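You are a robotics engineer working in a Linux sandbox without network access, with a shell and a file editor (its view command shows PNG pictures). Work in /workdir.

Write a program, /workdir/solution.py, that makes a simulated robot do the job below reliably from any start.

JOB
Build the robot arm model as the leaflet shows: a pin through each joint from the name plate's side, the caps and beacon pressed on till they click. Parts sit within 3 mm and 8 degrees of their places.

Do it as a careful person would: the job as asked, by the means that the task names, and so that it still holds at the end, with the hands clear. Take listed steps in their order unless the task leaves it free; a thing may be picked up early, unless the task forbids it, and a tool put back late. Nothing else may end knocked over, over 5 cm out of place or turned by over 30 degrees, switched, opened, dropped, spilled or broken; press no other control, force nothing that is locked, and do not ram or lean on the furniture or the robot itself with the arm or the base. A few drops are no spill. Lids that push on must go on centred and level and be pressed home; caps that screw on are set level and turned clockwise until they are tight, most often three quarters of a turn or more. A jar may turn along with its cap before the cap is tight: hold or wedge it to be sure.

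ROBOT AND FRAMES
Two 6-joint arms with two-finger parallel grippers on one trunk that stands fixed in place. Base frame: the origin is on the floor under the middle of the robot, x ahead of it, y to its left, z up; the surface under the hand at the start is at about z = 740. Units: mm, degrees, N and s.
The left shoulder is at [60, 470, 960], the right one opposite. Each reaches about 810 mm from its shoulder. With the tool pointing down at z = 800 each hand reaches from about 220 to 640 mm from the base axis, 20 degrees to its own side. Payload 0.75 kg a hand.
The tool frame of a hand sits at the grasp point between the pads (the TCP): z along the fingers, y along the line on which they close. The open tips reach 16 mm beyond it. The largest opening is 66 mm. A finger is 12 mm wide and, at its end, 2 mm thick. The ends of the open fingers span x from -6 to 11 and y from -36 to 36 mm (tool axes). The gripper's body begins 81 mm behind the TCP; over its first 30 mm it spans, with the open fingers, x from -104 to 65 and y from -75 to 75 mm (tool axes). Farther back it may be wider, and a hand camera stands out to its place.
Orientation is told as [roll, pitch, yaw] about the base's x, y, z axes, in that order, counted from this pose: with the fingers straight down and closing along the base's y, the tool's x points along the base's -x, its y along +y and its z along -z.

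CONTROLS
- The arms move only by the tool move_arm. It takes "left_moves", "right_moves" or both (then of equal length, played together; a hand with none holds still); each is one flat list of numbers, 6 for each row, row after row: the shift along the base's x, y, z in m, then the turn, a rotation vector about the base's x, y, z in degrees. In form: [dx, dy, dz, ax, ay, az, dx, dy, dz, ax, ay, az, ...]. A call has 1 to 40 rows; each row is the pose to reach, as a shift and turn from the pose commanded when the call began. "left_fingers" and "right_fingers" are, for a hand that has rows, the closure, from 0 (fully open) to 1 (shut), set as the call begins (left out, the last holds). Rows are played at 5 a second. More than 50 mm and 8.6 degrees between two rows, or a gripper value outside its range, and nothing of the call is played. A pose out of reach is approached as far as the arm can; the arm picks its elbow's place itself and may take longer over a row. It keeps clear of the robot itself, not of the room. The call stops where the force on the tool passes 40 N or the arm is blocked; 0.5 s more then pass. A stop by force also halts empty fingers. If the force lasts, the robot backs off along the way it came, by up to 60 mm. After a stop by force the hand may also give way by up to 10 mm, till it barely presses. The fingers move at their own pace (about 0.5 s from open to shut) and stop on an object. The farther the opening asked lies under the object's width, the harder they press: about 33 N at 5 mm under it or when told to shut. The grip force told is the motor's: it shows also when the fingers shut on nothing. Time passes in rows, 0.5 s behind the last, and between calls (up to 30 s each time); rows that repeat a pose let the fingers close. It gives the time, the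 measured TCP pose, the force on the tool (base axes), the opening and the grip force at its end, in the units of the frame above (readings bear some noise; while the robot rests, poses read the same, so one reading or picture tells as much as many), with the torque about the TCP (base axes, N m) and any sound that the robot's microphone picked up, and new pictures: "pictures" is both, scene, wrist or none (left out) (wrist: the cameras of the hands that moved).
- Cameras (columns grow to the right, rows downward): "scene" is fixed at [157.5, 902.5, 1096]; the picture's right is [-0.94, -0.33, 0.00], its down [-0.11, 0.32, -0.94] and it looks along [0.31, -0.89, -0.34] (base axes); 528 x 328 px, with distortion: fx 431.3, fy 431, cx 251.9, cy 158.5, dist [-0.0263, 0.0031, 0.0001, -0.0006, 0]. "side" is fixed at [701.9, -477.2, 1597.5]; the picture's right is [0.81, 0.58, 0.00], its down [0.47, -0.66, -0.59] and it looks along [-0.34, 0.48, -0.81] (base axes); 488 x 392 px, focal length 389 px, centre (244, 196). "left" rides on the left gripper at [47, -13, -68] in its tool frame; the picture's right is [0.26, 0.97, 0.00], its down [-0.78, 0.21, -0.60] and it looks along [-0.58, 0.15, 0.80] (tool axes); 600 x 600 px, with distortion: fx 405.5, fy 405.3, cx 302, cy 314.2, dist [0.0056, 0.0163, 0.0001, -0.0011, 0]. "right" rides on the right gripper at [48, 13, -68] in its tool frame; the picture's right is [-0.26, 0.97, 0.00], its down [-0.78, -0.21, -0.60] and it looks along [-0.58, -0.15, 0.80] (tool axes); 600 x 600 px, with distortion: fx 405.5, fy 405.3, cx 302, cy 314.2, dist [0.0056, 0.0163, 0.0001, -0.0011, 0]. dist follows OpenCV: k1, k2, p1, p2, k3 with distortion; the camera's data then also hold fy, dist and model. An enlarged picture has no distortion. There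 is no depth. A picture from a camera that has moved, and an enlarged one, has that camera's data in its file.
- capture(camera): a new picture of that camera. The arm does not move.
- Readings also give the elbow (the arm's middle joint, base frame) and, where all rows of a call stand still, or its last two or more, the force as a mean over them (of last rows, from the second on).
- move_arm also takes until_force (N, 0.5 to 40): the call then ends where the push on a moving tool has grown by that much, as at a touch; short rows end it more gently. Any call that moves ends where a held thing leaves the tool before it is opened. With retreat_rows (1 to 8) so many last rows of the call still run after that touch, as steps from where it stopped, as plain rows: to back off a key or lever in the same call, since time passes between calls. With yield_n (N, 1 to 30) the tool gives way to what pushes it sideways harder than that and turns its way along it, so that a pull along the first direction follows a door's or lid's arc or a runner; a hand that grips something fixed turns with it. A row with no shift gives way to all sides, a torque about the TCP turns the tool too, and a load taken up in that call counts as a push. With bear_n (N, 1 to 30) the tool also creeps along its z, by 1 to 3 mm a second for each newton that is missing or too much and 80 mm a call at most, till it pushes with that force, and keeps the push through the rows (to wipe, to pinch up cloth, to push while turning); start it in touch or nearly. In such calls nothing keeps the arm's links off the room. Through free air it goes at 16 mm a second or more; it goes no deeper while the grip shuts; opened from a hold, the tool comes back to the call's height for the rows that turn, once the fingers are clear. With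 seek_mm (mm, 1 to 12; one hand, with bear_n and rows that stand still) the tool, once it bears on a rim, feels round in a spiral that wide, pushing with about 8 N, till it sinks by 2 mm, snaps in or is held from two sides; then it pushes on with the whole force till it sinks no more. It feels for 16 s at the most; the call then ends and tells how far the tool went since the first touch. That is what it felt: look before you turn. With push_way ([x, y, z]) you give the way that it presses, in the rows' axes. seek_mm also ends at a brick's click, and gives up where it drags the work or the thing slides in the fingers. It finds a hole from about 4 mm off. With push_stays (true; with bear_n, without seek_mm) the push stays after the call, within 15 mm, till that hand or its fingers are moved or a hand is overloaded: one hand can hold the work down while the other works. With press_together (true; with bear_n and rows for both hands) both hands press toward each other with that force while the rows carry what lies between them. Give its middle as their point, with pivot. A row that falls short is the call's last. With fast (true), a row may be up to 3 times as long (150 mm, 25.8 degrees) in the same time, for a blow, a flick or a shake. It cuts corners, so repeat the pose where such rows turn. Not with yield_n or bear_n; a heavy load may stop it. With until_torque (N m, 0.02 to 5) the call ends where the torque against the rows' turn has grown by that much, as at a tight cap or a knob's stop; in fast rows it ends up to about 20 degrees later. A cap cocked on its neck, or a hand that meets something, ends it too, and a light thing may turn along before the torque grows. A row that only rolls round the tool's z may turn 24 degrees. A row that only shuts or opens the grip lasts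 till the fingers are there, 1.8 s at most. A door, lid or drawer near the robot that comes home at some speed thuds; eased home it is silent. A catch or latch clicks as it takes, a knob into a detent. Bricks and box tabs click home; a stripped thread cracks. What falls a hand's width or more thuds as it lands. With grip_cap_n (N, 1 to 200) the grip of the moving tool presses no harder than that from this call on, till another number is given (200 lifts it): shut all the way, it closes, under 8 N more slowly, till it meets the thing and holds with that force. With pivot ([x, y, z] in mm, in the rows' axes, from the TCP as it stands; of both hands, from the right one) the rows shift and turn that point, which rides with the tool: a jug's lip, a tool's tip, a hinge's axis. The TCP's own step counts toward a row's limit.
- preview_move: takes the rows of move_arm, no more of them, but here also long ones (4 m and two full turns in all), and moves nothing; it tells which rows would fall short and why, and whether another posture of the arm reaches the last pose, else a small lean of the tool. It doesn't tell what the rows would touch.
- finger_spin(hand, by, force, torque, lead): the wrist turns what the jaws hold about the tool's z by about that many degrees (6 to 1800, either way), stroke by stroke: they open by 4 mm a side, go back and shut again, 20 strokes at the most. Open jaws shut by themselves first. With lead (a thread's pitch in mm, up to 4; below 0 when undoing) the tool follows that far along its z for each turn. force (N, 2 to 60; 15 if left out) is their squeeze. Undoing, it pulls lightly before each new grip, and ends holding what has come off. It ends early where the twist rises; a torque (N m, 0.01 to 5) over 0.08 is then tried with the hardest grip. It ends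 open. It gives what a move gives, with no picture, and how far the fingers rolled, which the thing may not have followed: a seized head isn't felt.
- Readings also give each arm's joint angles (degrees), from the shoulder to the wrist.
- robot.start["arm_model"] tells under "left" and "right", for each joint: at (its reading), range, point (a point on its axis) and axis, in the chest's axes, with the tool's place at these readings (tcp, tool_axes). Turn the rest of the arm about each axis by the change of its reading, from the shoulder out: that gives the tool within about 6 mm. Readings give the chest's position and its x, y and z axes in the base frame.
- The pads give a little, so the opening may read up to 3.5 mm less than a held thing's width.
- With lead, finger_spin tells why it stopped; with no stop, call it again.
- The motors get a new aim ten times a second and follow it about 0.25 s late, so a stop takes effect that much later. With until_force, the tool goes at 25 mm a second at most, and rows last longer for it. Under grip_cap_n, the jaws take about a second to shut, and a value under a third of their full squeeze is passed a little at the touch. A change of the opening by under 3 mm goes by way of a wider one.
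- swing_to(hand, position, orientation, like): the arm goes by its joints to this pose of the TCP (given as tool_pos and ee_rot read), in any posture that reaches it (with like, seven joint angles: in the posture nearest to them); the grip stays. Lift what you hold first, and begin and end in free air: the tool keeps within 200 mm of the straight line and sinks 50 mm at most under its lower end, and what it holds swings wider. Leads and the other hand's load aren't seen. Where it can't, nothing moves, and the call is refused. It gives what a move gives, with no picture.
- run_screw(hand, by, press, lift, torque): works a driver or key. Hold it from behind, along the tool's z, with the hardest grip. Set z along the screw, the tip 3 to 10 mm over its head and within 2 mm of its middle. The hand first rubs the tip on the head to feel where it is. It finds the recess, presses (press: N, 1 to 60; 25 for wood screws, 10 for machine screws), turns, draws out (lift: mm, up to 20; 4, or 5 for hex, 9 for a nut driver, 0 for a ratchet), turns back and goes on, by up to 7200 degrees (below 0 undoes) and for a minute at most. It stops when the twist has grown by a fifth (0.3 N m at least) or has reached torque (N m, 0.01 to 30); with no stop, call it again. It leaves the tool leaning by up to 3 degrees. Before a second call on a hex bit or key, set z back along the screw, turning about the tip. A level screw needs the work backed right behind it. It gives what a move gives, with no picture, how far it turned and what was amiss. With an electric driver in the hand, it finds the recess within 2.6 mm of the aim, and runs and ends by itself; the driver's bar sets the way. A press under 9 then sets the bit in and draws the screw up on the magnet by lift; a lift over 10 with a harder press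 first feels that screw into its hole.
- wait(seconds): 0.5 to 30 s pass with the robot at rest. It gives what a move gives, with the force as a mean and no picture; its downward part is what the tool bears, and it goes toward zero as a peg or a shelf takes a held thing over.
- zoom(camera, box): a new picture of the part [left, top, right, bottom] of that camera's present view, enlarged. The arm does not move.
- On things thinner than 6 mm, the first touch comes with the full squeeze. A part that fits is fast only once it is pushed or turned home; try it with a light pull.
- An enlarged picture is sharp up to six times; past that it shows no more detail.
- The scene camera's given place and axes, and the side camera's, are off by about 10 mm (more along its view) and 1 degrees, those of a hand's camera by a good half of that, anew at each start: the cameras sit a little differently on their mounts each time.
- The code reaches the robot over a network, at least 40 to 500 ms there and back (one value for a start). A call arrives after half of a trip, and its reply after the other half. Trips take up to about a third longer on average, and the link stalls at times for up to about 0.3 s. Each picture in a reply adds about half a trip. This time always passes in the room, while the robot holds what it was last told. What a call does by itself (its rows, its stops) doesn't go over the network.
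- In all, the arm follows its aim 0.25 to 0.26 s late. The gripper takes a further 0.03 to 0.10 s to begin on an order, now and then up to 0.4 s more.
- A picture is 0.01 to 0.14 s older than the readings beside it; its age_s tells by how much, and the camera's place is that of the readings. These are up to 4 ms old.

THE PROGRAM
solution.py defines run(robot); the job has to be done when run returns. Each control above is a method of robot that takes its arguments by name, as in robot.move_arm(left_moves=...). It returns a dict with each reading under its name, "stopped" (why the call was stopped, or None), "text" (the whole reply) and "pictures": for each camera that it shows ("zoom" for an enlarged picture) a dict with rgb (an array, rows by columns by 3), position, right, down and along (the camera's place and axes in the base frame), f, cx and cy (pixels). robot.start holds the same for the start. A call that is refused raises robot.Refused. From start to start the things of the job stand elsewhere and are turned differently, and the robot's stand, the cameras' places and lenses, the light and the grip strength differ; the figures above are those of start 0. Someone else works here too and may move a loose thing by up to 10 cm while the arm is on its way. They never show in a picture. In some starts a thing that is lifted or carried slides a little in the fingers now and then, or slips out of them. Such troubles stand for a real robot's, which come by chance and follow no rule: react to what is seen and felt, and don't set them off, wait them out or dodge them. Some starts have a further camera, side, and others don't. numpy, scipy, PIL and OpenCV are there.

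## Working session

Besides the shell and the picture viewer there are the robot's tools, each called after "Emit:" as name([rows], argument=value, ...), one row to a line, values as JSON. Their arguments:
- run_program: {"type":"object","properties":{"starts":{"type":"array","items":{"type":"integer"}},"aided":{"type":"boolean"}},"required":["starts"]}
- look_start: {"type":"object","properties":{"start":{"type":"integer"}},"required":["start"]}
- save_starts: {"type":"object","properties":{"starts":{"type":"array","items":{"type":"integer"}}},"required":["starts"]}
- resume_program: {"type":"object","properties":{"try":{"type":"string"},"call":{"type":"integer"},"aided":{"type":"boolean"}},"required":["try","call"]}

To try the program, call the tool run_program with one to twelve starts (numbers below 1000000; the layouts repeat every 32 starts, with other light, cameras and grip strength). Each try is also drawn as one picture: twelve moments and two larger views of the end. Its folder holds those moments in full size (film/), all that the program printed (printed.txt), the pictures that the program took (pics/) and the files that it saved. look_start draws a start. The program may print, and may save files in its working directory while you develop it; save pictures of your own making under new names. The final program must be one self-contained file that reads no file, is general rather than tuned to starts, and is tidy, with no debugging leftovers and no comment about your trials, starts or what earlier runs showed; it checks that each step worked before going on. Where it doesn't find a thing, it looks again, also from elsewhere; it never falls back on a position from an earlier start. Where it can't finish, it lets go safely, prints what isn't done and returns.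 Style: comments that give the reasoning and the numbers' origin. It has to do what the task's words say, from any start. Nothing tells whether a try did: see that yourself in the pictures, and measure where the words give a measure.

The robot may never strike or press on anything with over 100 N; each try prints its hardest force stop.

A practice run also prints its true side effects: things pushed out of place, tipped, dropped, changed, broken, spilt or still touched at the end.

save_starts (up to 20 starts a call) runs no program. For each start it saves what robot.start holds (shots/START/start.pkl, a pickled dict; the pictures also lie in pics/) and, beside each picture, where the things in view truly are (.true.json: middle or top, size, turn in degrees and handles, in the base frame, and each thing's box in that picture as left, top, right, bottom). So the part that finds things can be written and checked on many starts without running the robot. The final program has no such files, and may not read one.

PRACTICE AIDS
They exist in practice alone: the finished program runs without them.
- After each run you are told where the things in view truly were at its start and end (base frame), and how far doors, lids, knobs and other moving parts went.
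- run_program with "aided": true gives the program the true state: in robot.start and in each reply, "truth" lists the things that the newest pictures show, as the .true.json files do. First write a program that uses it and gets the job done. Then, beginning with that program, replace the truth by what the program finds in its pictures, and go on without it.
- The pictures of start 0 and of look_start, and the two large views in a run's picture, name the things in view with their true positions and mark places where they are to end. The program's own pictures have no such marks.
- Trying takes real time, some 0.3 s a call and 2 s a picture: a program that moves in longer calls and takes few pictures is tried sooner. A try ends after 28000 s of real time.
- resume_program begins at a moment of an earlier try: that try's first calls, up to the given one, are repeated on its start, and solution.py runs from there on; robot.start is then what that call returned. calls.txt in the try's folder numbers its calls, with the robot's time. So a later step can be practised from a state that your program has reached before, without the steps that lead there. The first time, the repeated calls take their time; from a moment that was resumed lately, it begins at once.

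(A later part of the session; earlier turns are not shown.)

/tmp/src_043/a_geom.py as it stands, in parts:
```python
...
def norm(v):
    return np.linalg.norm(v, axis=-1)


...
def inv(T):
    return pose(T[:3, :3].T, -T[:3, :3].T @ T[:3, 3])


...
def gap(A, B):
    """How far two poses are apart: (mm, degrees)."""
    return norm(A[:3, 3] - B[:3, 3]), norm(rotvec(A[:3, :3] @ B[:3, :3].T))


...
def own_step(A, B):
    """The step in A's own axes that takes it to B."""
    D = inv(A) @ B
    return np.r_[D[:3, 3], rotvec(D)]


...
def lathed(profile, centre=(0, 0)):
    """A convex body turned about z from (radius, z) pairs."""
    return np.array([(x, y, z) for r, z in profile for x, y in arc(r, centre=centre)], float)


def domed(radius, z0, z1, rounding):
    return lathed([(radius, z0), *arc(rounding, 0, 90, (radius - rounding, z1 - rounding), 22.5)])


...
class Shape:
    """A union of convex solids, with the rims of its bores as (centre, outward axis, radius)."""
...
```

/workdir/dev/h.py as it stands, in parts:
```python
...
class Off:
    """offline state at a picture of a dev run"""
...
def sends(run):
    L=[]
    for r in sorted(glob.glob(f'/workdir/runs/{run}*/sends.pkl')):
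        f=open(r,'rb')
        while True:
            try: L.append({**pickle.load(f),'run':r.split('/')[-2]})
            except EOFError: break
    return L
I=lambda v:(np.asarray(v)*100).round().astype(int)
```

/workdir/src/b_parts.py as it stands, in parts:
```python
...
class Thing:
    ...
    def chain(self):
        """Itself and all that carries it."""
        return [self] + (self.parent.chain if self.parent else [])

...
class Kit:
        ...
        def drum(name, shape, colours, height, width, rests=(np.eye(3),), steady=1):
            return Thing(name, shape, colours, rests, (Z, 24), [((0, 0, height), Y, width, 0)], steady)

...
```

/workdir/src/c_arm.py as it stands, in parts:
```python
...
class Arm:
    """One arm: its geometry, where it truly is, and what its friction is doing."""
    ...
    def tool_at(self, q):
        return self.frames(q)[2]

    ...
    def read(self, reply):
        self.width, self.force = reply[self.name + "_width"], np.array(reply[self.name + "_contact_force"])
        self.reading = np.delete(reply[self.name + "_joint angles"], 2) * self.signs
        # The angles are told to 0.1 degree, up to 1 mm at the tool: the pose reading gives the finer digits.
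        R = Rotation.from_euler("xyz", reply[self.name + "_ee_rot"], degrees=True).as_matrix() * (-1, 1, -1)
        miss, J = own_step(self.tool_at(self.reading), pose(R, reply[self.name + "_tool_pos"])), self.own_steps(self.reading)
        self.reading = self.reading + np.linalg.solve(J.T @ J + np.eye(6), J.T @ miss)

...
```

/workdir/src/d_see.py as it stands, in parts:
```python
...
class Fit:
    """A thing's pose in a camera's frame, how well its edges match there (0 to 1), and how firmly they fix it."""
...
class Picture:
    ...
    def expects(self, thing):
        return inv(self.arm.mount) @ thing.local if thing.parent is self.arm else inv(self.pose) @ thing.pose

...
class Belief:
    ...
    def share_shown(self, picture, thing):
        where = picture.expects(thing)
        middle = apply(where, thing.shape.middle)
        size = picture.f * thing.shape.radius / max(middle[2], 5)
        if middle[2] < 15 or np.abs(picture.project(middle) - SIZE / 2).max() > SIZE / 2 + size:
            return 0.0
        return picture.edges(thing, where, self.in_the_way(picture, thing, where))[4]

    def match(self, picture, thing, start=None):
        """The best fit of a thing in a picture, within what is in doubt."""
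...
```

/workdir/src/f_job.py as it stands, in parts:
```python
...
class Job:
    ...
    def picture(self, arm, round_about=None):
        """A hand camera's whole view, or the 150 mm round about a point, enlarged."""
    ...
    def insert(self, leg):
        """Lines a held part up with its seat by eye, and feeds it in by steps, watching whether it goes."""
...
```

```bash
cd /workdir; awk '$1>=536 && $1<=560' runs/048_start165/log.txt | cut -c1-140 | head -14; awk '$1>=539 && $1<=544' runs/048_start165/replies.txt | grep -oP "^\d+ \w+|right_tool_pos: [^|]*|right_contact_force: [^|]*|right_width: [^|]*|right_joint[^|]*|row.*fell[^|]*" | tr '\n' ' '; dev/mo 048_start165 3 500 538 540 549
```

```text
538 1293s    look r pintra:77 *wricap:88
540 1296s    look r pintra:66 *wricap:89
544 1305s grip wrist cap [ 1.6 -7.  14.2  0.8  0.8  0.7] 0.0
544 1305s TROUBLE the fingers shut to 0 mm on the wrist cap
544 1305s CHECKPOINT wrist cap shaken cpu 129
547 1311s CHECKPOINT wrist cap cpu 129
547 1311s locate wrist cap
549 1313s    look r pintra:70 bea:88 *wricap:83
549 1313s stray pin tray 57 [ 0.2  1.3 -1.6 -0.3  0.   0.1]
551 1318s    look r pintra:60 nampla:0 *wricap:80
551 1318s confirm wrist cap [ 571. -217.  757.] [-1.  0.  0.] [83, 80]
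551 1318s CHECKPOINT wrist cap cpu 130
551 1318s plan wrist cap [3.3] [('right', 22, 18, 20)]
553 1326s    look r pintra:69 *wricap:83
539 move_arm right_tool_pos: [585.7, -232.9, 794.2]  right_contact_force: [-3.7, -3.2, 1.8]  right_width: 36.7  right_joint angles: [18.0, 56.8, 0.0, 50.8, 19.3, 72.3, 18.3]  540 zoom 541 move_arm right_tool_pos: [582.2, -225.9, 768.7]  right_contact_force: [-11.1, -4.5, 2.6]  right_width: 36.7  right_joint angles: [18.8, 59.3, 0.0, 50.9, 19.6, 70.0, 18.6]  542 move_arm right_tool_pos: [583.6, -224.8, 770.4]  right_contact_force: [5.0, 2.4, -3.2]  right_width: 36.7  right_joint angles: [18.8, 59.1, 0.0, 51.1, 19.7, 69.5, 18.5]  543 move_arm right_tool_pos: [585.6, -224.1, 775.1]  right_contact_force: [7.8, 2.3, -3.5]  right_width: 36.7  right_joint angles: [18.8, 58.8, 0.0, 50.7, 19.7, 69.7, 18.3]  544 move_arm right_tool_pos: [588.3, -222.2, 787.3]  right_contact_force: [-6.7, -2.8, -0.2]  right_width: 0.0  right_joint angles: [18.8, 57.8, 0.0, 50.3, 20.0, 70.3, 18.2]  
```

View /workdir/pics/m.png

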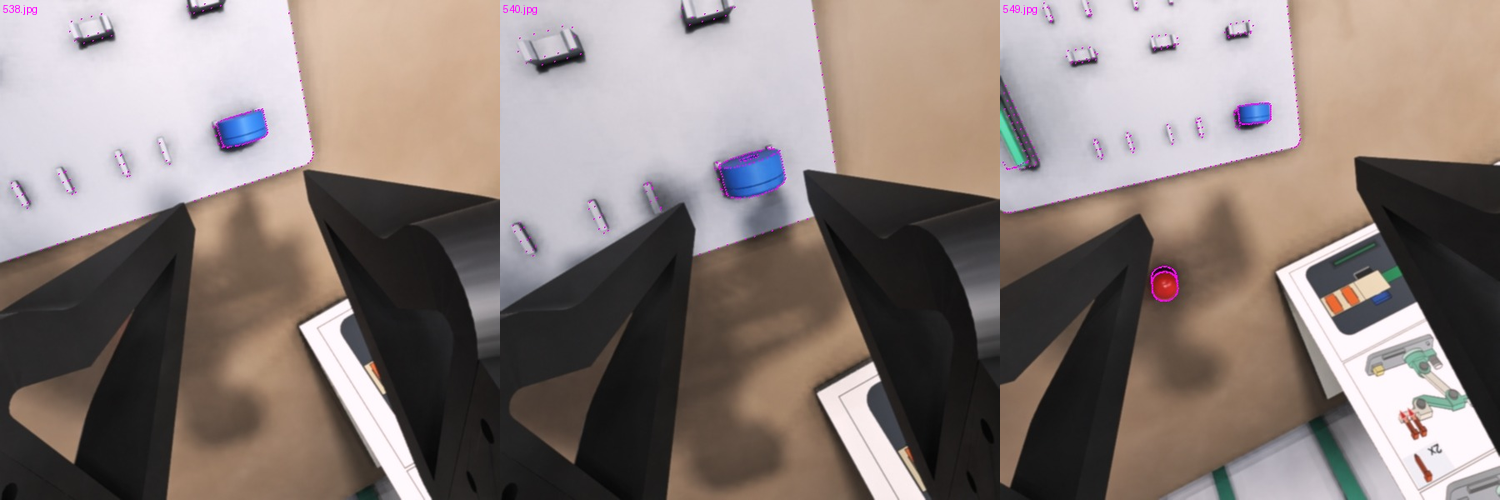

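```bash
cd /workdir; cat > /tmp/t2.py <<'E'
exec(open('/workdir/dev/h.py').read())
for s in sends('048_start165'):
    if 539<=s['n']<=547: print(s['n'],s['by'],'aim0',s['aim0'][1:3],'cmd',s['cmds'][:,1].round(2)[[0,1,-2,-1]],s['cmds'][-1,2].round(2),'before',s['before'][1:3],'after',s['after'][1:3],'way',s['way'][1:3],'trim',s['trim'][:,1])
L=[s for s in sends('04[78]') if s['by'].endswith('/grip')]
a=Arm('left')
d=np.array([gap(a.tool_at(s['before']),a.tool_at(s['after']))[0] for s in L])
print(len(d),np.quantile(d,[.5,.9,.99,.999]))
for i in np.argsort(-d)[:12]: s=L[i];print(s['run'],s['n'],s['by'],round(d[i],1),(s['after']-s['before']),s['way'][1:3])
E
python /tmp/t2.py; awk '$1==544' runs/048_start165/replies.txt | cut -c1-400
```

```text
539 trace/follow aim0 [53.72 46.53] cmd [54.13 54.61 56.49 56.49] 50.18 before [54.56 46.41] after [56.81 50.81] way [1. 1.] trim [-0.13  0.1 ]
541 trace/follow aim0 [56.49 50.18] cmd [56.39 56.86 58.63 58.63] 50.8 before [56.81 50.81] after [59.33 50.89] way [1. 1.] trim [-0.12  0.11]
542 trace/follow aim0 [58.63 50.8 ] cmd [58.87 55.93 55.85 55.85] 50.8 before [59.33 50.89] after [59.08 51.07] way [-1.  1.] trim [-0.14  0.09]
543 trace/follow aim0 [55.85 50.8 ] cmd [55.88 55.86 55.85 55.85] 50.09 before [59.08 51.07] after [58.8  50.69] way [-1. -1.] trim [-0.14  0.09]
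544 grip/grip aim0 [55.85 50.09] cmd [56.01 56.01 56.01 56.01] 50.04 before [58.8  50.69] after [57.82 50.3 ] way [-0.7 -0.7] trim [-0.14  0.09]
546 back_out/grip aim0 [56.01 50.04] cmd [55. 55. 55. 55.] 49.51 before [57.79 50.16] after [57.76 49.97] way [-0.7 -0.7] trim [-0.14  0.09]
547 trace/follow aim0 [55.   49.51] cmd [54.97 53.76 50.63 50.63] 47.18 before [57.76 49.97] after [53.6  48.31] way [-1. -1.] trim [-0.14  0.09]
1735 [0.78 1.77 3.65 7.07]
048_start165 544 grip/grip 12.6 [-0.02 -0.98 -0.39  0.3   0.57 -0.1 ] [-0.7 -0.7]
048_start165 217 back_out/grip 7.1 [-0.07 -0.    1.11  0.07 -0.5  -0.03] [0.7 0.7]
047_start153 427 let_go/grip 7.1 [ 0.04 -0.05  1.38  0.06 -1.06 -0.49] [0.7 0.7]
047_start144 749 back_out/grip 6.8 [ 0.01 -0.04  1.27 -0.34 -0.72  0.57] [0.7 0.7]
047_start146 590 let_go/grip 6.1 [ 0.09  0.52  0.16 -0.26 -0.21  0.29] [0.7 0.7]
047_start139 605 back_out/grip 5.2 [-0.02  0.06  0.69  0.07 -0.34  0.07] [0.7 0.7]
047_start153 638 back_out/grip 5.1 [-0.03 -0.01 -0.99  0.4   0.52 -0.18] [-0.7 -0.7]
048_start189 207 let_go/grip 4.6 [ 0.03  0.01 -0.76 -0.01  0.35 -0.  ] [ 0.7 -0.7]
048_start165 216 let_go/grip 4.6 [-0.03  0.08  0.48 -0.1   0.01  0.21] [0.7 0.7]
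048_start161 133 grip/grip 4.1 [-0.    0.37 -1.2  -0.23  0.52  0.04] [ 0.7 -0.7]
047_start156 233 let_go/grip 4.0 [ 0.14  0.05  0.63 -0.02 -0.59  0.18] [0.7 0.7]
047_start140 661 let_go/grip 3.9 [-0.02  0.03  0.66 -0.32 -0.43  0.33] [0.7 0.7]
544 move_arm {'right_moves': 4, 'right_fingers': 1.0} t: 1304.9 | left_tool_pos: [286.1, 450.4, 1079.8] | left_ee_rot: [0.0, -2.2, 1.4] | left_contact_force: [3.1, -0.3, 0.1] | left_mean force: [2.67, -0.28, 0.96] | left_torque: [-0.04, 0.02, -0.02] | left_width: 66.1 | left_grip_force: 0.0 | left_joint angles: [5.1, -26.3, 0.0, 111.7, -0.2, 92.5, 6.4] | right_tool_pos: [588.3, -222.2, 787.3] | ri
```

```bash
cd /workdir; cat > /tmp/e.py <<'E'
import sys
sys.path.insert(0,'/workdir/dev'); from rep import F
with F('src/b_parts.py') as r:
    r('''        self.beacon = drum("beacon", Shape([lathed([(10, 0), (10, 9)]), domed(9.9, 9, 27, 7.6)], socket, 1), ("red", "black"), 14, 20)
''','''        lamp = lathed([(9.9, 9.8), (9.9, 20.7), (8.3, 24.2), (3.7, 26.2)])
        self.beacon = drum("beacon", Shape([lathed([(10, 0), (10, 9.8)]), lamp], socket, 1), ("red", "black"), 14, 20)
''')
with F('src/d_see.py') as r:
    r('''            wider = self.match(picture, thing)
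            if wider.score > max(fit.score + gain, self.SURE):
                self.strays.append((thing.name, round(100 * fit.score), own_step(fit.pose, wider.pose)))#DEV
                fit = wider
            else:
                self.P = narrow
''','''            wider = self.match(picture, thing)
            wide, self.P = self.P, narrow
            if wider.score > max(fit.score + gain, self.SURE) and self.with_load(picture, thing, wider) > self.with_load(picture, thing, fit):
                self.strays.append((thing.name, round(100 * fit.score), own_step(fit.pose, wider.pose)))#DEV
                fit, self.P = wider, wide
''')
    r('''    def observe(self, picture, thing, least=0.3, keen=False):
''','''    def with_load(self, picture, thing, fit):
        """The mean score of a fit and of all that the thing carries, were the fit right."""
        before, thing.local = thing.local, thing.local @ inv(picture.expects(thing)) @ fit.pose
        load = [self.match(picture, t).score for t in self.things if thing in t.chain[1:] and self.share_shown(picture, t) > 0.2]
        thing.local = before
        return np.mean([fit.score, *load])

    def observe(self, picture, thing, least=0.3, keen=False):
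''')
    r('''        load = [self.match(picture, t).score for t in self.things if thing in t.chain[1:] and self.share_shown(picture, t) > 0.3]
        return max(own, np.mean([own, *load]))
''','''        return max(own, self.with_load(picture, thing, Fit(picture.expects(thing), own)))
''')
E
python /tmp/e.py; cat > /tmp/t3.py <<'E'
exec(open('/workdir/dev/h.py').read())
import re
for run in sorted(glob.glob('/workdir/runs/04[2378]*')):
    L=open(run+'/log.txt').read();ev=re.findall(r'^(\d+) \d+s stray base \d+ \[(.*)\]',L,re.M)
    if not ev: continue
    o=Off(run.split('/')[-1]);out=[]
    for n,v in ev[:5]:
        v=np.array(v.split(),float)
        if norm(v[:2])<2.5: continue
        try: p=o.load(int(n))
        except Exception as e: continue
        b=o.kit.base;rec=[];w=o.B.with_load
        o.B.with_load=lambda *a:rec.append(w(*a)) or rec[-1]
        o.B.observe(p,b,0.05,True);del o.B.with_load
        out.append(f"{n}:({v[0]:.0f},{v[1]:.0f}) {'ACC' if o.B.strays else 'rej'}{I(rec)}");o.B.strays.clear()
    if out: print(run[-12:],*out)
E
python /tmp/t3.py
```

```text
/042_start65 853:(-0,-6) rej[70 73]
/042_start74 669:(-2,3) rej[54 56]
/042_start91 656:(2,-0) rej[62 64] 680:(4,2) ACC[61 58] 682:(-3,-1) ACC[62 33]
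/042_start95 703:(-1,3) rej[]
043_start105 718:(-4,-0) ACC[64 53]
043_start107 209:(5,1) ACC[51 30]
043_start109 555:(-4,0) ACC[62 29]
/043_start99 126:(-3,0) ACC[82 68]
047_start139 623:(3,0) rej[51 71] 626:(3,-0) ACC[71 69]
047_start148 331:(4,-1) ACC[66 66]
047_start153 205:(-1,-2) ACC[72 51]
047_start156 761:(0,-6) rej[]
048_start162 638:(10,0) rej[49 74] 641:(4,-0) rej[51 54] 649:(-8,-0) rej[] 656:(10,0) rej[47 72]
048_start163 648:(8,-0) rej[36 63] 653:(-9,2) ACC[42 27] 666:(8,-0) rej[] 668:(-8,-2) ACC[65 28]
048_start168 675:(-1,4) ACC[55 48] 676:(2,-3) rej[48 55]
048_start189 241:(2,2) ACC[70 56]
```

```bash
cd /workdir; dev/go 14 1500
```

```text
2507 lines
```

Emit:
run_program(starts=[205,206,213,215,218,219,222,223,194,195,197,203])

```text
start 205: the program ran to its end; ended at 1512 s after 708 calls; force stops 0; side effects: none; picture: runs/049_start205/film.png
truly, at the start (base frame, mm): model base middle [422.0, -54.0, 760.0], turned 163.0 degrees; pale green base ring middle [601.0, 62.0, 745.0], turned -94.0 degrees; green shoulder middle [588.0, 155.0, 769.0], turned -108.0 degrees; model motor middle [563.0, -199.0, 754.0], turned -43.0 degrees; cream upper arm middle [377.0, 329.0, 753.0], turned 104.0 degrees; green forearm middle [464.0, 384.0, 763.0], turned -99.0 degrees; steel counterweight middle [373.0, -201.0, 747.0], turned 150.0 degrees; cream gripper head middle [626.0, 357.0, 753.0], turned 96.0 degrees; orange finger middle [444.0, 131.0, 774.0], turned -84.0 degrees; orange finger middle [497.0, 137.0, 774.0], turned -84.0 degrees; black joint pin middle [427.0, -305.0, 757.0], turned -100.0 degrees; black joint pin middle [419.0, -353.0, 757.0], turned -100.0 degrees; black joint pin middle [410.0, -400.0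, 757.0], turned -100.0 degrees; yellow cube middle [568.0, -92.0, 751.0], turned -38.0 degrees; green name plate middle [424.0, -457.0, 761.0], turned -10.0 degrees; blue pin cap middle [483.0, -316.0, 757.0], turned -100.0 degrees
truly, at the end (base frame, mm): model base middle [363.0, -27.0, 760.0], turned -101.0 degrees; pale green base ring middle [378.0, 5.0, 759.0], turned -29.0 degrees; green shoulder middle [380.0, 19.0, 793.0], turned -99.0 degrees; model motor middle [384.0, 46.0, 795.0], turned 95.0 degrees; cream upper arm middle [379.0, 14.0, 850.0], turned -99.0 degrees; green forearm middle [377.0, -1.0, 895.0], turned -99.0 degrees; steel counterweight middle [386.0, 58.0, 921.0], turned 141.0 degrees; cream gripper head middle [363.0, -86.0, 889.0], turned -99.0 degrees; orange finger middle [362.0, -93.0, 882.0], turned -100.0 degrees; orange finger middle [359.0, -115.0, 880.0], turned -100.0 degrees; black joint pin middle [365.0, -63.0, 887.0], turned -100.0 degrees; black joint pin middle [379.0, 23.0, 896.0], turned -99.0 degrees; black joint pin middle [376.0, 6.0, 803.0], turned -99.0 degrees; yellow cube middle [357.0, -102.0, 765.0], turned 79.0 degrees; green name plate middle [321.0, -47.0, 769.0], turned 80.0 degrees; blue pin cap middle [386.0, -67.0, 887.0], turned -100.0 degrees

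start 206: the program ran to its end; ended at 1666 s after 780 calls; force stops 0; side effects: none; picture: runs/049_start206/film.png
truly, at the start (base frame, mm): model base middle [477.0, -50.0, 760.0], turned -76.0 degrees; pale green base ring middle [644.0, 260.0, 745.0], turned 156.0 degrees; green shoulder middle [608.0, 2.0, 769.0], turned -1.0 degrees; model motor middle [329.0, -95.0, 754.0], turned 96.0 degrees; cream upper arm middle [724.0, 348.0, 747.0], turned 78.0 degrees; green forearm middle [395.0, 243.0, 764.0], turned 159.0 degrees; steel counterweight middle [648.0, -222.0, 747.0], turned -167.0 degrees; cream gripper head middle [643.0, 184.0, 753.0], turned 95.0 degrees; orange finger middle [443.0, 117.0, 774.0], turned -93.0 degrees; orange finger middle [496.0, 114.0, 774.0], turned -93.0 degrees; black joint pin middle [467.0, -226.0, 757.0], turned -93.0 degrees; black joint pin middle [464.0, -274.0, 757.0], turned -93.0 degrees; black joint pin middle [461.0, -322.0, 757.0], turned -93.0 degrees; yellow cube middle [295.0, -258.0, 751.0], turned 164.0 degrees; green name plate middle [482.0, -377.0, 761.0], turned -3.0 degrees; blue pin cap middle [523.0, -229.0, 757.0], turned -93.0 degrees
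truly, at the end (base frame, mm): model base middle [375.0, -32.0, 760.0], turned -99.0 degrees; pale green base ring middle [389.0, 1.0, 759.0], turned 115.0 degrees; green shoulder middle [391.0, 15.0, 793.0], turned -100.0 degrees; model motor middle [395.0, 42.0, 795.0], turned 47.0 degrees; cream upper arm middle [390.0, 11.0, 850.0], turned -100.0 degrees; green forearm middle [388.0, -3.0, 895.0], turned -100.0 degrees; steel counterweight middle [380.0, -268.0, 747.0], turned -106.0 degrees; cream gripper head middle [420.0, 406.0, 753.0], turned 1.0 degrees; orange finger middle [443.0, 117.0, 774.0], turned -93.0 degrees; orange finger middle [496.0, 114.0, 774.0], turned -93.0 degrees; black joint pin middle [467.0, -226.0, 757.0], turned -93.0 degrees; black joint pin middle [342.0, -45.0, 781.0], turned -8.0 degrees; black joint pin middle [387.0, 2.0, 803.0], turned -100.0 degrees; yellow cube middle [372.0, -106.0, 765.0], turned 171.0 degrees; green name plate middle [482.0, -377.0, 761.0], turned -3.0 degrees; blue pin cap middle [523.0, -229.0, 757.0], turned -93.0 degrees
on 0, with gufunc signature (n?,k),(k,m?)->(n?,m?) (size 0 is different from 4)

start 213: the program ran to its end; ended at 1707 s after 781 calls; force stops 0; side effects: none; picture: runs/049_start213/film.png
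truly, at the start (base frame, mm): model base middle [409.0, 9.0, 760.0], turned 13.0 degrees; pale green base ring middle [651.0, 288.0, 745.0], turned 145.0 degrees; green shoulder middle [620.0, -2.0, 769.0], turned 22.0 degrees; model motor middle [483.0, -140.0, 754.0], turned 59.0 degrees; cream upper arm middle [637.0, 103.0, 747.0], turned 158.0 degrees; green forearm middle [295.0, 250.0, 761.0], turned 81.0 degrees; steel counterweight middle [569.0, -187.0, 747.0], turned 43.0 degrees; cream gripper head middle [634.0, 208.0, 753.0], turned 10.0 degrees; orange finger middle [475.0, 162.0, 774.0], turned -88.0 degrees; orange finger middle [528.0, 163.0, 774.0], turned -88.0 degrees; black joint pin middle [431.0, -222.0, 757.0], turned -83.0 degrees; black joint pin middle [437.0, -270.0, 757.0], turned -83.0 degrees; black joint pin middle [443.0, -317.0, 757.0], turned -83.0 degrees; yellow cube middle [633.0, -243.0, 751.0], turned 7.0 degrees; green name plate middle [474.0, -368.0, 761.0], turned 7.0 degrees; blue pin cap middle [487.0, -215.0, 757.0], turned -83.0 degrees
truly, at the end (base frame, mm): model base middle [375.0, -13.0, 760.0], turned -100.0 degrees; pale green base ring middle [389.0, 20.0, 759.0], turned 47.0 degrees; green shoulder middle [391.0, 34.0, 793.0], turned -99.0 degrees; model motor middle [395.0, 61.0, 795.0], turned -5.0 degrees; cream upper arm middle [390.0, 29.0, 850.0], turned 81.0 degrees; green forearm middle [388.0, 14.0, 895.0], turned -99.0 degrees; steel counterweight middle [397.0, 73.0, 921.0], turned 16.0 degrees; cream gripper head middle [375.0, -71.0, 889.0], turned -99.0 degrees; orange finger middle [374.0, -78.0, 882.0], turned -98.0 degrees; orange finger middle [371.0, -100.0, 880.0], turned -99.0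 degrees; black joint pin middle [378.0, -48.0, 887.0], turned -99.0 degrees; black joint pin middle [390.0, 38.0, 896.0], turned -99.0 degrees; black joint pin middle [387.0, 21.0, 803.0], turned -99.0 degrees; yellow cube middle [369.0, -87.0, 765.0], turned 170.0 degrees; green name plate middle [332.0, -33.0, 769.0], turned 80.0 degrees; blue pin cap middle [398.0, -52.0, 887.0], turned -99.0 degrees

start 215: the program ran to its end; ended at 1697 s after 717 calls; force stops 0; side effects: none; picture: runs/049_start215/film.png
truly, at the start (base frame, mm): model base middle [359.0, -51.0, 760.0], turned -40.0 degrees; pale green base ring middle [626.0, 242.0, 745.0], turned -91.0 degrees; green shoulder middle [632.0, 130.0, 769.0], turned 176.0 degrees; model motor middle [583.0, 35.0, 754.0], turned 154.0 degrees; cream upper arm middle [566.0, 411.0, 747.0], turned -56.0 degrees; green forearm middle [379.0, 288.0, 765.0], turned -158.0 degrees; steel counterweight middle [656.0, -380.0, 747.0], turned -178.0 degrees; cream gripper head middle [366.0, 168.0, 753.0], turned -180.0 degrees; orange finger middle [476.0, 128.0, 774.0], turned -88.0 degrees; orange finger middle [529.0, 130.0, 774.0], turned -88.0 degrees; black joint pin middle [383.0, -236.0, 757.0], turned -87.0 degrees; black joint pin middle [385.0, -284.0, 757.0], turned -87.0 degrees; black joint pin middle [387.0, -332.0, 757.0], turned -87.0 degrees; yellow cube middle [532.0, 20.0, 751.0], turned -124.0 degrees; green name plate middle [414.0, -385.0, 761.0], turned 3.0 degrees; blue pin cap middle [440.0, -233.0, 757.0], turned -87.0 degrees
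truly, at the end (base frame, mm): model base middle [366.0, -23.0, 760.0], turned -100.0 degrees; pale green base ring middle [380.0, 9.0, 759.0], turned -57.0 degrees; green shoulder middle [382.0, 23.0, 793.0], turned -99.0 degrees; model motor middle [387.0, 50.0, 795.0], turned 59.0 degrees; cream upper arm middle [382.0, 18.0, 850.0], turned -99.0 degrees; green forearm middle [380.0, 3.0, 895.0], turned -99.0 degrees; steel counterweight middle [389.0, 62.0, 921.0], turned -167.0 degrees; cream gripper head middle [367.0, -82.0, 889.0], turned -99.0 degrees; orange finger middle [366.0, -89.0, 882.0], turned -99.0 degrees; orange finger middle [363.0, -111.0, 880.0], turned -98.0 degrees; black joint pin middle [369.0, -59.0, 887.0], turned -99.0 degrees; black joint pin middle [382.0, 27.0, 896.0], turned -99.0 degrees; black joint pin middle [379.0, 10.0, 803.0], turned -99.0 degrees; yellow cube middle [361.0, -97.0, 765.0], turned 170.0 degrees; green name plate middle [325.0, -43.0, 769.0], turned 80.0 degrees; blue pin cap middle [390.0, -62.0, 887.0], turned -99.0 degrees

start 218: the program ran to its end; ended at 1837 s after 748 calls; force stops 0; side effects: none; picture: runs/049_start218/film.png
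truly, at the start (base frame, mm): model base middle [571.0, -119.0, 760.0], turned -32.0 degrees; pale green base ring middle [707.0, 224.0, 745.0], turned -66.0 degrees; green shoulder middle [667.0, 88.0, 769.0], turned 95.0 degrees; model motor middle [631.0, -360.0, 754.0], turned 82.0 degrees; cream upper arm middle [359.0, 191.0, 747.0], turned 84.0 degrees; green forearm middle [373.0, -54.0, 761.0], turned -149.0 degrees; steel counterweight middle [634.0, -487.0, 747.0], turned 180.0 degrees; cream gripper head middle [535.0, 209.0, 759.0], turned 26.0 degrees; orange finger middle [535.0, 88.0, 774.0], turned -90.0 degrees; orange finger middle [588.0, 88.0, 774.0], turned -90.0 degrees; black joint pin middle [494.0, -273.0, 757.0], turned -89.0 degrees; black joint pin middle [495.0, -321.0, 757.0], turned -89.0 degrees; black joint pin middle [496.0, -369.0, 757.0], turned -89.0 degrees; yellow cube middle [599.0, 31.0, 751.0], turned -174.0 degrees; green name plate middle [522.0, -422.0, 761.0], turned 1.0 degrees; blue pin cap middle [550.0, -271.0, 757.0], turned -89.0 degrees
truly, at the end (base frame, mm): model base middle [366.0, -12.0, 760.0], turned -99.0 degrees; pale green base ring middle [379.0, 20.0, 759.0], turned -13.0 degrees; green shoulder middle [382.0, 34.0, 793.0], turned -99.0 degrees; model motor middle [386.0, 61.0, 795.0], turned -149.0 degrees; cream upper arm middle [381.0, 29.0, 850.0], turned 81.0 degrees; green forearm middle [379.0, 14.0, 895.0], turned -99.0 degrees; steel counterweight middle [388.0, 73.0, 921.0], turned -23.0 degrees; cream gripper head middle [366.0, -71.0, 889.0], turned -99.0 degrees; orange finger middle [365.0, -78.0, 882.0], turned -99.0 degrees; orange finger middle [362.0, -100.0, 880.0], turned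 -99.0 degrees; black joint pin middle [369.0, -48.0, 887.0], turned -99.0 degrees; black joint pin middle [382.0, 38.0, 896.0], turned -99.0 degrees; black joint pin middle [378.0, 21.0, 803.0], turned -99.0 degrees; yellow cube middle [363.0, -87.0, 765.0], turned -9.0 degrees; green name plate middle [325.0, -33.0, 769.0], turned 81.0 degrees; blue pin cap middle [389.0, -51.0, 887.0], turned -99.0 degrees

start 219: the program ran to its end; ended at 1586 s after 709 calls; force stops 0; side effects: none; picture: runs/049_start219/film.png
truly, at the start (base frame, mm): model base middle [495.0, -6.0, 760.0], turned -163.0 degrees; pale green base ring middle [478.0, 461.0, 745.0], turned 94.0 degrees; green shoulder middle [756.0, 291.0, 769.0], turned 90.0 degrees; model motor middle [635.0, -225.0, 754.0], turned -96.0 degrees; cream upper arm middle [290.0, 263.0, 747.0], turned 23.0 degrees; green forearm middle [536.0, 207.0, 764.0], turned 16.0 degrees; steel counterweight middle [725.0, -415.0, 747.0], turned -157.0 degrees; cream gripper head middle [544.0, 383.0, 760.0], turned -141.0 degrees; orange finger middle [485.0, 138.0, 774.0], turned -90.0 degrees; orange finger middle [538.0, 138.0, 774.0], turned -90.0 degrees; black joint pin middle [462.0, -206.0, 757.0], turned -74.0 degrees; black joint pin middle [475.0, -252.0, 757.0], turned -74.0 degrees; black joint pin middle [489.0, -298.0, 757.0], turned -74.0 degrees; yellow cube middle [645.0, -118.0, 751.0], turned 63.0 degrees; green name plate middle [528.0, -343.0, 761.0], turned 16.0 degrees; blue pin cap middle [516.0, -190.0, 757.0], turned -74.0 degrees
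truly, at the end (base frame, mm): model base middle [372.0, -18.0, 760.0], turned -102.0 degrees; pale green base ring middle [388.0, 14.0, 759.0], turned -50.0 degrees; green shoulder middle [390.0, 28.0, 793.0], turned -101.0 degrees; model motor middle [395.0, 55.0, 795.0], turned -67.0 degrees; cream upper arm middle [389.0, 23.0, 850.0], turned 79.0 degrees; green forearm middle [386.0, 8.0, 895.0], turned -101.0 degrees; steel counterweight middle [397.0, 67.0, 921.0], turned -59.0 degrees; cream gripper head middle [370.0, -77.0, 889.0], turned -101.0 degrees; orange finger middle [369.0, -83.0, 882.0], turned -101.0 degrees; orange finger middle [365.0, -105.0, 880.0], turned -101.0 degrees; black joint pin middle [373.0, -54.0, 887.0], turned -101.0 degrees; black joint pin middle [389.0, 32.0, 896.0], turned -101.0 degrees; black joint pin middle [386.0, 15.0, 803.0], turned -101.0 degrees; yellow cube middle [364.0, -92.0, 765.0], turned 168.0 degrees; green name plate middle [329.0, -36.0, 769.0], turned 78.0 degrees; blue pin cap middle [393.0, -58.0, 887.0], turned -101.0 degrees

start 222: the program ran to its end; ended at 1607 s after 750 calls; force stops 0; side effects: none; picture: runs/049_start222/film.png
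truly, at the start (base frame, mm): model base middle [502.0, -48.0, 760.0], turned -87.0 degrees; pale green base ring middle [599.0, 296.0, 745.0], turned -119.0 degrees; green shoulder middle [617.0, 66.0, 769.0], turned 179.0 degrees; model motor middle [372.0, -28.0, 754.0], turned 63.0 degrees; cream upper arm middle [375.0, 198.0, 753.0], turned 99.0 degrees; green forearm middle [709.0, 325.0, 761.0], turned 6.0 degrees; steel counterweight middle [452.0, 84.0, 747.0], turned -79.0 degrees; cream gripper head middle [531.0, 159.0, 755.0], turned -135.0 degrees; orange finger middle [427.0, 145.0, 774.0], turned -92.0 degrees; orange finger middle [480.0, 144.0, 774.0], turned -92.0 degrees; black joint pin middle [445.0, -266.0, 757.0], turned -75.0 degrees; black joint pin middle [458.0, -312.0, 757.0], turned -75.0 degrees; black joint pin middle [470.0, -358.0, 757.0], turned -75.0 degrees; yellow cube middle [381.0, -164.0, 751.0], turned 14.0 degrees; green name plate middle [507.0, -404.0, 761.0], turned 15.0 degrees; blue pin cap middle [500.0, -251.0, 757.0], turned -75.0 degrees
truly, at the end (base frame, mm): model base middle [380.0, -28.0, 760.0], turned -100.0 degrees; pale green base ring middle [393.0, 5.0, 759.0], turned 33.0 degrees; green shoulder middle [396.0, 18.0, 793.0], turned -100.0 degrees; model motor middle [401.0, 45.0, 795.0], turned -37.0 degrees; cream upper arm middle [395.0, 13.0, 850.0], turned -100.0 degrees; green forearm middle [393.0, -2.0, 895.0], turned -100.0 degrees; steel counterweight middle [403.0, 57.0, 921.0], turned -110.0 degrees; cream gripper head middle [377.0, -87.0, 889.0], turned -100.0 degrees; orange finger middle [376.0, -94.0, 882.0], turned -100.0 degrees; orange finger middle [372.0, -115.0, 880.0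], turned -101.0 degrees; black joint pin middle [380.0, -64.0, 887.0], turned -100.0 degrees; black joint pin middle [396.0, 22.0, 896.0], turned -100.0 degrees; black joint pin middle [392.0, 5.0, 803.0], turned -100.0 degrees; yellow cube middle [374.0, -103.0, 765.0], turned -10.0 degrees; green name plate middle [337.0, -48.0, 769.0], turned 80.0 degrees; blue pin cap middle [401.0, -68.0, 887.0], turned -100.0 degrees

start 223: the program ran to its end; ended at 1905 s after 746 calls; force stops 0; side effects: none; picture: runs/049_start223/film.png
truly, at the start (base frame, mm): model base middle [442.0, 20.0, 760.0], turned 172.0 degrees; pale green base ring middle [748.0, 303.0, 745.0], turned 9.0 degrees; green shoulder middle [655.0, -16.0, 769.0], turned -53.0 degrees; model motor middle [328.0, -91.0, 754.0], turned -33.0 degrees; cream upper arm middle [613.0, 377.0, 751.0], turned 179.0 degrees; green forearm middle [298.0, 201.0, 761.0], turned -16.0 degrees; steel counterweight middle [449.0, -88.0, 747.0], turned 80.0 degrees; cream gripper head middle [712.0, 153.0, 753.0], turned -78.0 degrees; orange finger middle [564.0, 129.0, 774.0], turned -91.0 degrees; orange finger middle [617.0, 128.0, 774.0], turned -91.0 degrees; black joint pin middle [398.0, -256.0, 757.0], turned -70.0 degrees; black joint pin middle [415.0, -301.0, 757.0], turned -70.0 degrees; black joint pin middle [432.0, -346.0, 757.0], turned -70.0 degrees; yellow cube middle [627.0, -169.0, 751.0], turned -115.0 degrees; green name plate middle [474.0, -388.0, 761.0], turned 20.0 degrees; blue pin cap middle [451.0, -236.0, 757.0], turned -70.0 degrees
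truly, at the end (base frame, mm): model base middle [367.0, -11.0, 760.0], turned -102.0 degrees; pale green base ring middle [382.0, 22.0, 759.0], turned -92.0 degrees; green shoulder middle [384.0, 36.0, 793.0], turned -101.0 degrees; model motor middle [390.0, 62.0, 795.0], turned -43.0 degrees; cream upper arm middle [383.0, 30.0, 850.0], turned -101.0 degrees; green forearm middle [381.0, 15.0, 895.0], turned -101.0 degrees; steel counterweight middle [392.0, 74.0, 921.0], turned 91.0 degrees; cream gripper head middle [365.0, -70.0, 889.0], turned -101.0 degrees; orange finger middle [364.0, -76.0, 882.0], turned -101.0 degrees; orange finger middle [360.0, -98.0, 880.0], turned -103.0 degrees; black joint pin middle [368.0, -47.0, 887.0], turned -101.0 degrees; black joint pin middle [384.0, 39.0, 896.0], turned -101.0 degrees; black joint pin middle [380.0, 22.0, 803.0], turned -101.0 degrees; yellow cube middle [359.0, -85.0, 765.0], turned -12.0 degrees; green name plate middle [324.0, -29.0, 769.0], turned -102.0 degrees; blue pin cap middle [388.0, -51.0, 887.0], turned -101.0 degrees

start 194: the program ran to its end; ended at 1626 s after 697 calls; force stops 0; side effects: none; picture: runs/049_start194/film.png
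truly, at the start (base frame, mm): model base middle [408.0, -3.0, 760.0], turned -5.0 degrees; pale green base ring middle [724.0, 297.0, 745.0], turned -91.0 degrees; green shoulder middle [635.0, 218.0, 769.0], turned -60.0 degrees; model motor middle [540.0, 107.0, 754.0], turned 116.0 degrees; cream upper arm middle [603.0, 26.0, 747.0], turned -145.0 degrees; green forearm middle [436.0, 274.0, 767.0], turned 167.0 degrees; steel counterweight middle [555.0, -82.0, 747.0], turned 132.0 degrees; cream gripper head middle [374.0, 218.0, 755.0], turned 22.0 degrees; orange finger middle [473.0, 189.0, 774.0], turned -72.0 degrees; orange finger middle [523.0, 206.0, 774.0], turned -72.0 degrees; black joint pin middle [547.0, -241.0, 757.0], turned -124.0 degrees; black joint pin middle [519.0, -281.0, 757.0], turned -124.0 degrees; black joint pin middle [492.0, -321.0, 757.0], turned -124.0 degrees; yellow cube middle [330.0, -306.0, 751.0], turned 51.0 degrees; green name plate middle [482.0, -379.0, 761.0], turned -34.0 degrees; blue pin cap middle [593.0, -273.0, 757.0], turned -124.0 degrees
truly, at the end (base frame, mm): model base middle [372.0, -7.0, 760.0], turned -99.0 degrees; pale green base ring middle [386.0, 26.0, 759.0], turned -38.0 degrees; green shoulder middle [388.0, 40.0, 793.0], turned -98.0 degrees; model motor middle [392.0, 66.0, 795.0], turned 64.0 degrees; cream upper arm middle [387.0, 35.0, 850.0], turned 82.0 degrees; green forearm middle [385.0, 20.0, 895.0], turned -98.0 degrees; steel counterweight middle [393.0, 79.0, 921.0], turned 141.0 degrees; cream gripper head middle [373.0, -66.0, 889.0], turned -98.0 degrees; orange finger middle [373.0, -72.0, 882.0], turned -98.0 degrees; orange finger middle [369.0, -94.0, 880.0],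 turned -98.0 degrees; black joint pin middle [375.0, -43.0, 887.0], turned -98.0 degrees; black joint pin middle [387.0, 44.0, 896.0], turned -98.0 degrees; black joint pin middle [385.0, 26.0, 803.0], turned -98.0 degrees; yellow cube middle [367.0, -81.0, 765.0], turned -99.0 degrees; green name plate middle [330.0, -27.0, 769.0], turned -99.0 degrees; blue pin cap middle [396.0, -46.0, 887.0], turned -98.0 degrees

start 195: the program ran to its end; ended at 1528 s after 669 calls; force stops 0; side effects: none; picture: runs/049_start195/film.png
truly, at the start (base frame, mm): model base middle [483.0, -8.0, 760.0], turned -179.0 degrees; pale green base ring middle [342.0, 154.0, 745.0], turned -86.0 degrees; green shoulder middle [550.0, -187.0, 769.0], turned -3.0 degrees; model motor middle [451.0, 100.0, 754.0], turned -126.0 degrees; cream upper arm middle [617.0, 70.0, 747.0], turned -101.0 degrees; green forearm middle [739.0, 285.0, 761.0], turned 156.0 degrees; steel counterweight middle [633.0, -100.0, 747.0], turned 2.0 degrees; cream gripper head middle [342.0, 266.0, 753.0], turned 172.0 degrees; orange finger middle [502.0, 161.0, 774.0], turned -88.0 degrees; orange finger middle [555.0, 162.0, 774.0], turned -88.0 degrees; black joint pin middle [322.0, -211.0, 757.0], turned -62.0 degrees; black joint pin middle [345.0, -253.0, 757.0], turned -62.0 degrees; black joint pin middle [367.0, -296.0, 757.0], turned -62.0 degrees; yellow cube middle [526.0, -388.0, 751.0], turned 99.0 degrees; green name plate middle [414.0, -332.0, 761.0], turned 28.0 degrees; blue pin cap middle [372.0, -184.0, 757.0], turned -62.0 degrees
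truly, at the end (base frame, mm): model base middle [373.0, 0.0, 760.0], turned -103.0 degrees; pale green base ring middle [389.0, 32.0, 759.0], turned 177.0 degrees; green shoulder middle [392.0, 46.0, 793.0], turned -102.0 degrees; model motor middle [398.0, 72.0, 795.0], turned 118.0 degrees; cream upper arm middle [391.0, 40.0, 850.0], turned 78.0 degrees; green forearm middle [388.0, 25.0, 895.0], turned -102.0 degrees; steel counterweight middle [400.0, 84.0, 921.0], turned 48.0 degrees; cream gripper head middle [370.0, -59.0, 889.0], turned -102.0 degrees; orange finger middle [368.0, -65.0, 882.0], turned -102.0 degrees; orange finger middle [364.0, -87.0, 880.0], turned -102.0 degrees; black joint pin middle [374.0, -36.0, 887.0], turned -102.0 degrees; black joint pin middle [392.0, 49.0, 896.0], turned -102.0 degrees; black joint pin middle [387.0, 32.0, 803.0], turned -102.0 degrees; yellow cube middle [364.0, -74.0, 765.0], turned 77.0 degrees; green name plate middle [330.0, -17.0, 769.0], turned 77.0 degrees; blue pin cap middle [394.0, -41.0, 887.0], turned -102.0 degrees

start 197: the program ran to its end; ended at 1759 s after 772 calls; force stops 0; side effects: none; picture: runs/049_start197/film.png
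truly, at the start (base frame, mm): model base middle [473.0, -26.0, 760.0], turned -93.0 degrees; pale green base ring middle [630.0, 279.0, 745.0], turned 20.0 degrees; green shoulder middle [351.0, 57.0, 769.0], turned 46.0 degrees; model motor middle [317.0, -337.0, 754.0], turned 0.0 degrees; cream upper arm middle [604.0, 21.0, 747.0], turned 164.0 degrees; green forearm middle [382.0, 292.0, 761.0], turned -77.0 degrees; steel counterweight middle [559.0, -133.0, 747.0], turned -76.0 degrees; cream gripper head middle [613.0, 296.0, 753.0], turned 121.0 degrees; orange finger middle [482.0, 155.0, 774.0], turned -93.0 degrees; orange finger middle [535.0, 153.0, 774.0], turned -93.0 degrees; black joint pin middle [523.0, -210.0, 757.0], turned -102.0 degrees; black joint pin middle [513.0, -257.0, 757.0], turned -102.0 degrees; black joint pin middle [504.0, -304.0, 757.0], turned -102.0 degrees; yellow cube middle [658.0, -178.0, 751.0], turned 114.0 degrees; green name plate middle [517.0, -362.0, 761.0], turned -12.0 degrees; blue pin cap middle [579.0, -221.0, 757.0], turned -102.0 degrees
truly, at the end (base frame, mm): model base middle [386.0, -9.0, 760.0], turned -101.0 degrees; pale green base ring middle [400.0, 24.0, 759.0], turned -172.0 degrees; green shoulder middle [402.0, 38.0, 793.0], turned -100.0 degrees; model motor middle [407.0, 64.0, 795.0], turned -91.0 degrees; cream upper arm middle [401.0, 32.0, 850.0], turned -100.0 degrees; green forearm middle [399.0, 17.0, 895.0], turned -100.0 degrees; steel counterweight middle [409.0, 76.0, 921.0], turned -53.0 degrees; cream gripper head middle [385.0, -68.0, 889.0], turned -100.0 degrees; orange finger middle [384.0, -75.0, 882.0], turned -100.0 degrees; orange finger middle [381.0, -96.0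, 880.0], turned -100.0 degrees; black joint pin middle [387.0, -45.0, 887.0], turned -100.0 degrees; black joint pin middle [402.0, 41.0, 896.0], turned -100.0 degrees; black joint pin middle [399.0, 24.0, 803.0], turned -100.0 degrees; yellow cube middle [379.0, -83.0, 765.0], turned -102.0 degrees; green name plate middle [343.0, -28.0, 769.0], turned 79.0 degrees; blue pin cap middle [408.0, -48.0, 887.0], turned 81.0 degrees

start 203: the program ran to its end; ended at 1475 s after 693 calls; force stops 0; side effects: none; picture: runs/049_start203/film.png
truly, at the start (base frame, mm): model base middle [564.0, -16.0, 760.0], turned 141.0 degrees; pale green base ring middle [677.0, 308.0, 745.0], turned -93.0 degrees; green shoulder middle [615.0, 187.0, 769.0], turned -88.0 degrees; model motor middle [649.0, -247.0, 754.0], turned 28.0 degrees; cream upper arm middle [606.0, 413.0, 747.0], turned 90.0 degrees; green forearm middle [306.0, 170.0, 761.0], turned -106.0 degrees; steel counterweight middle [572.0, -316.0, 747.0], turned 177.0 degrees; cream gripper head middle [483.0, 221.0, 759.0], turned 61.0 degrees; orange finger middle [485.0, 138.0, 774.0], turned -90.0 degrees; orange finger middle [538.0, 138.0, 774.0], turned -90.0 degrees; black joint pin middle [363.0, -191.0, 757.0], turned -74.0 degrees; black joint pin middle [376.0, -237.0, 757.0], turned -74.0 degrees; black joint pin middle [389.0, -283.0, 757.0], turned -74.0 degrees; yellow cube middle [600.0, -213.0, 751.0], turned 127.0 degrees; green name plate middle [427.0, -329.0, 761.0], turned 16.0 degrees; blue pin cap middle [417.0, -176.0, 757.0], turned -74.0 degrees
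truly, at the end (base frame, mm): model base middle [373.0, -5.0, 760.0], turned -104.0 degrees; pale green base ring middle [388.0, 27.0, 759.0], turned -120.0 degrees; green shoulder middle [392.0, 41.0, 793.0], turned -102.0 degrees; model motor middle [397.0, 67.0, 795.0], turned 67.0 degrees; cream upper arm middle [390.0, 36.0, 850.0], turned 78.0 degrees; green forearm middle [387.0, 20.0, 895.0], turned -102.0 degrees; steel counterweight middle [400.0, 79.0, 921.0], turned 168.0 degrees; cream gripper head middle [369.0, -64.0, 889.0], turned -102.0 degrees; orange finger middle [368.0, -70.0, 882.0], turned -102.0 degrees; orange finger middle [363.0, -92.0, 880.0], turned -103.0 degrees; black joint pin middle [373.0, -41.0, 887.0], turned -102.0 degrees; black joint pin middle [392.0, 44.0, 896.0], turned -102.0 degrees; black joint pin middle [387.0, 27.0, 803.0], turned -102.0 degrees; yellow cube middle [363.0, -79.0, 765.0], turned 76.0 degrees; green name plate middle [330.0, -22.0, 769.0], turned -104.0 degrees; blue pin cap middle [393.0, -45.0, 887.0], turned -102.0 degrees
```

```bash
cd /workdir; dev/sm 049 20; tail -22 runs/049_start206/log.txt | cut -c1-200
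```

```text
== 049_start194 684 1586s CHECKPOINT base cpu 183 1
40 aside beacon right 0.0;
== 049_start195 656 1489s CHECKPOINT base cpu 202 1

== 049_start197 759 1714s CHECKPOINT base cpu 192 1
40 aside shoulder left 0.0;58 base is not where it was;95 aside gripper head left 0.0;223 STUCK;483 STUCK;587 right arm was stopped: stopped in row 3 (right hand): the held thi;720 STUCK;
== 049_start203 681 1438s CHECKPOINT base cpu 182 1
292 STUCK;640 STUCK;
== 049_start205 696 1474s CHECKPOINT base cpu 190 1
188 left arm was stopped: stopped in row 12 (left hand): the held thin;544 wrist pin is not where it was;
== 049_start206 780 1666s CHECKPOINT elbow pin cpu 190 1
40 aside motor right 0.0;147 aside shoulder right 12;206 motor is not where it was;414 STUCK;429 STUCK;441 STUCK;470 elbow pin does not sit right;492 UNSEAT elbow pin [np.float64(0.26766496290290465), np.float64(0.14;548 elbow pin is not to be found;633 elbow pin is not to be found;703 elbow pin is not to be found;ValueError: matmul: Input operand 1 has a mismatch in its core dimensi;
== 049_start213 768 1668s CHECKPOINT base cpu 207 1
45 base is not where it was;234 aside upper arm left 12;514 STUCK;615 STUCK;
== 049_start215 704 1654s CHECKPOINT base cpu 187 1
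436 STUCK;650 STUCK;659 STUCK;
== 049_start218 735 1794s CHECKPOINT base cpu 196 1
40 aside forearm right 0.0;124 aside cube right 12;176 aside shoulder left 12;480 STUCK;
== 049_start219 696 1547s CHECKPOINT base cpu 184 1
428 gripper head is not where it was;649 STUCK;683 STUCK;
== 049_start222 737 1565s CHECKPOINT base cpu 188 1
40 aside motor left 0.0;478 counterweight does not sit right;
== 049_start223 734 1862s CHECKPOINT base cpu 203 1
40 aside motor right 0.0;141 aside shoulder right 12;485 aside gripper head left 12;
194 4/4 195 4/4 197 4/4 203 4/4 205 4/4 206 1/2 213 4/4 215 4/4 218 4/4 219 4/4 222 4/4 223 4/4 
    ~~~~~~~~~~~~^^^^^^
  File "solution.py", line 2351, in advance
    self.move_aside(part)
    ~~~~~~~~~~~~~~~^^^^^^
  File "solution.py", line 2118, in move_aside
    for leg in self.planner.way_aside(part):
               ~~~~~~~~~~~~~~~~~~~~~~^^^^^^
  File "solution.py", line 1644, in way_aside
    return self.carry(thing, grasps(thing), stations)[0] or self.carry(thing, self.pickings(thing, 40, rough_grasps(thing)), stations)[0]
                                                                              ~~~~~~~~~~~~~^^^^^^^^^^^^^^^^^^^^^^^^^^^^^^^^
  File "solution.py", line 1586, in pickings
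    return [grip[1] for arm in self.arms for grip in itertools.islice(self.grips(thing, Station(thing.pose), arm, options), count)]
                                                     ~~~~~~~~~~~~~~~~^^^^^^^^^^^^^^^^^^^^^^^^^^^^^^^^^^^^^^^^^^^^^^^^^^^^^^^^^^^^^
  File "solution.py", line 1577, in grips
    own, cost = self.reach_costs(thing, [station], options)
                ~~~~~~~~~~~~~~~~^^^^^^^^^^^^^^^^^^^^^^^^^^^
  File "solution.py", line 1520, in reach_costs
    own = thing.twins[:, None] @ np.array([g.tool for g in options])
          ~~~~~~~~~~~~~~~~~~~~~^~~~~~~~~~~~~~~~~~~~~~~~~~~~~~~~~~~~~
ValueError: matmul: Input operand 1 has a mismatch in its core dimension 0, with gufunc signature (n?,k),(k,m?)->(n?,m?) (size 0 is different from 4)

780 1666s CHECKPOINT end cpu 207
```

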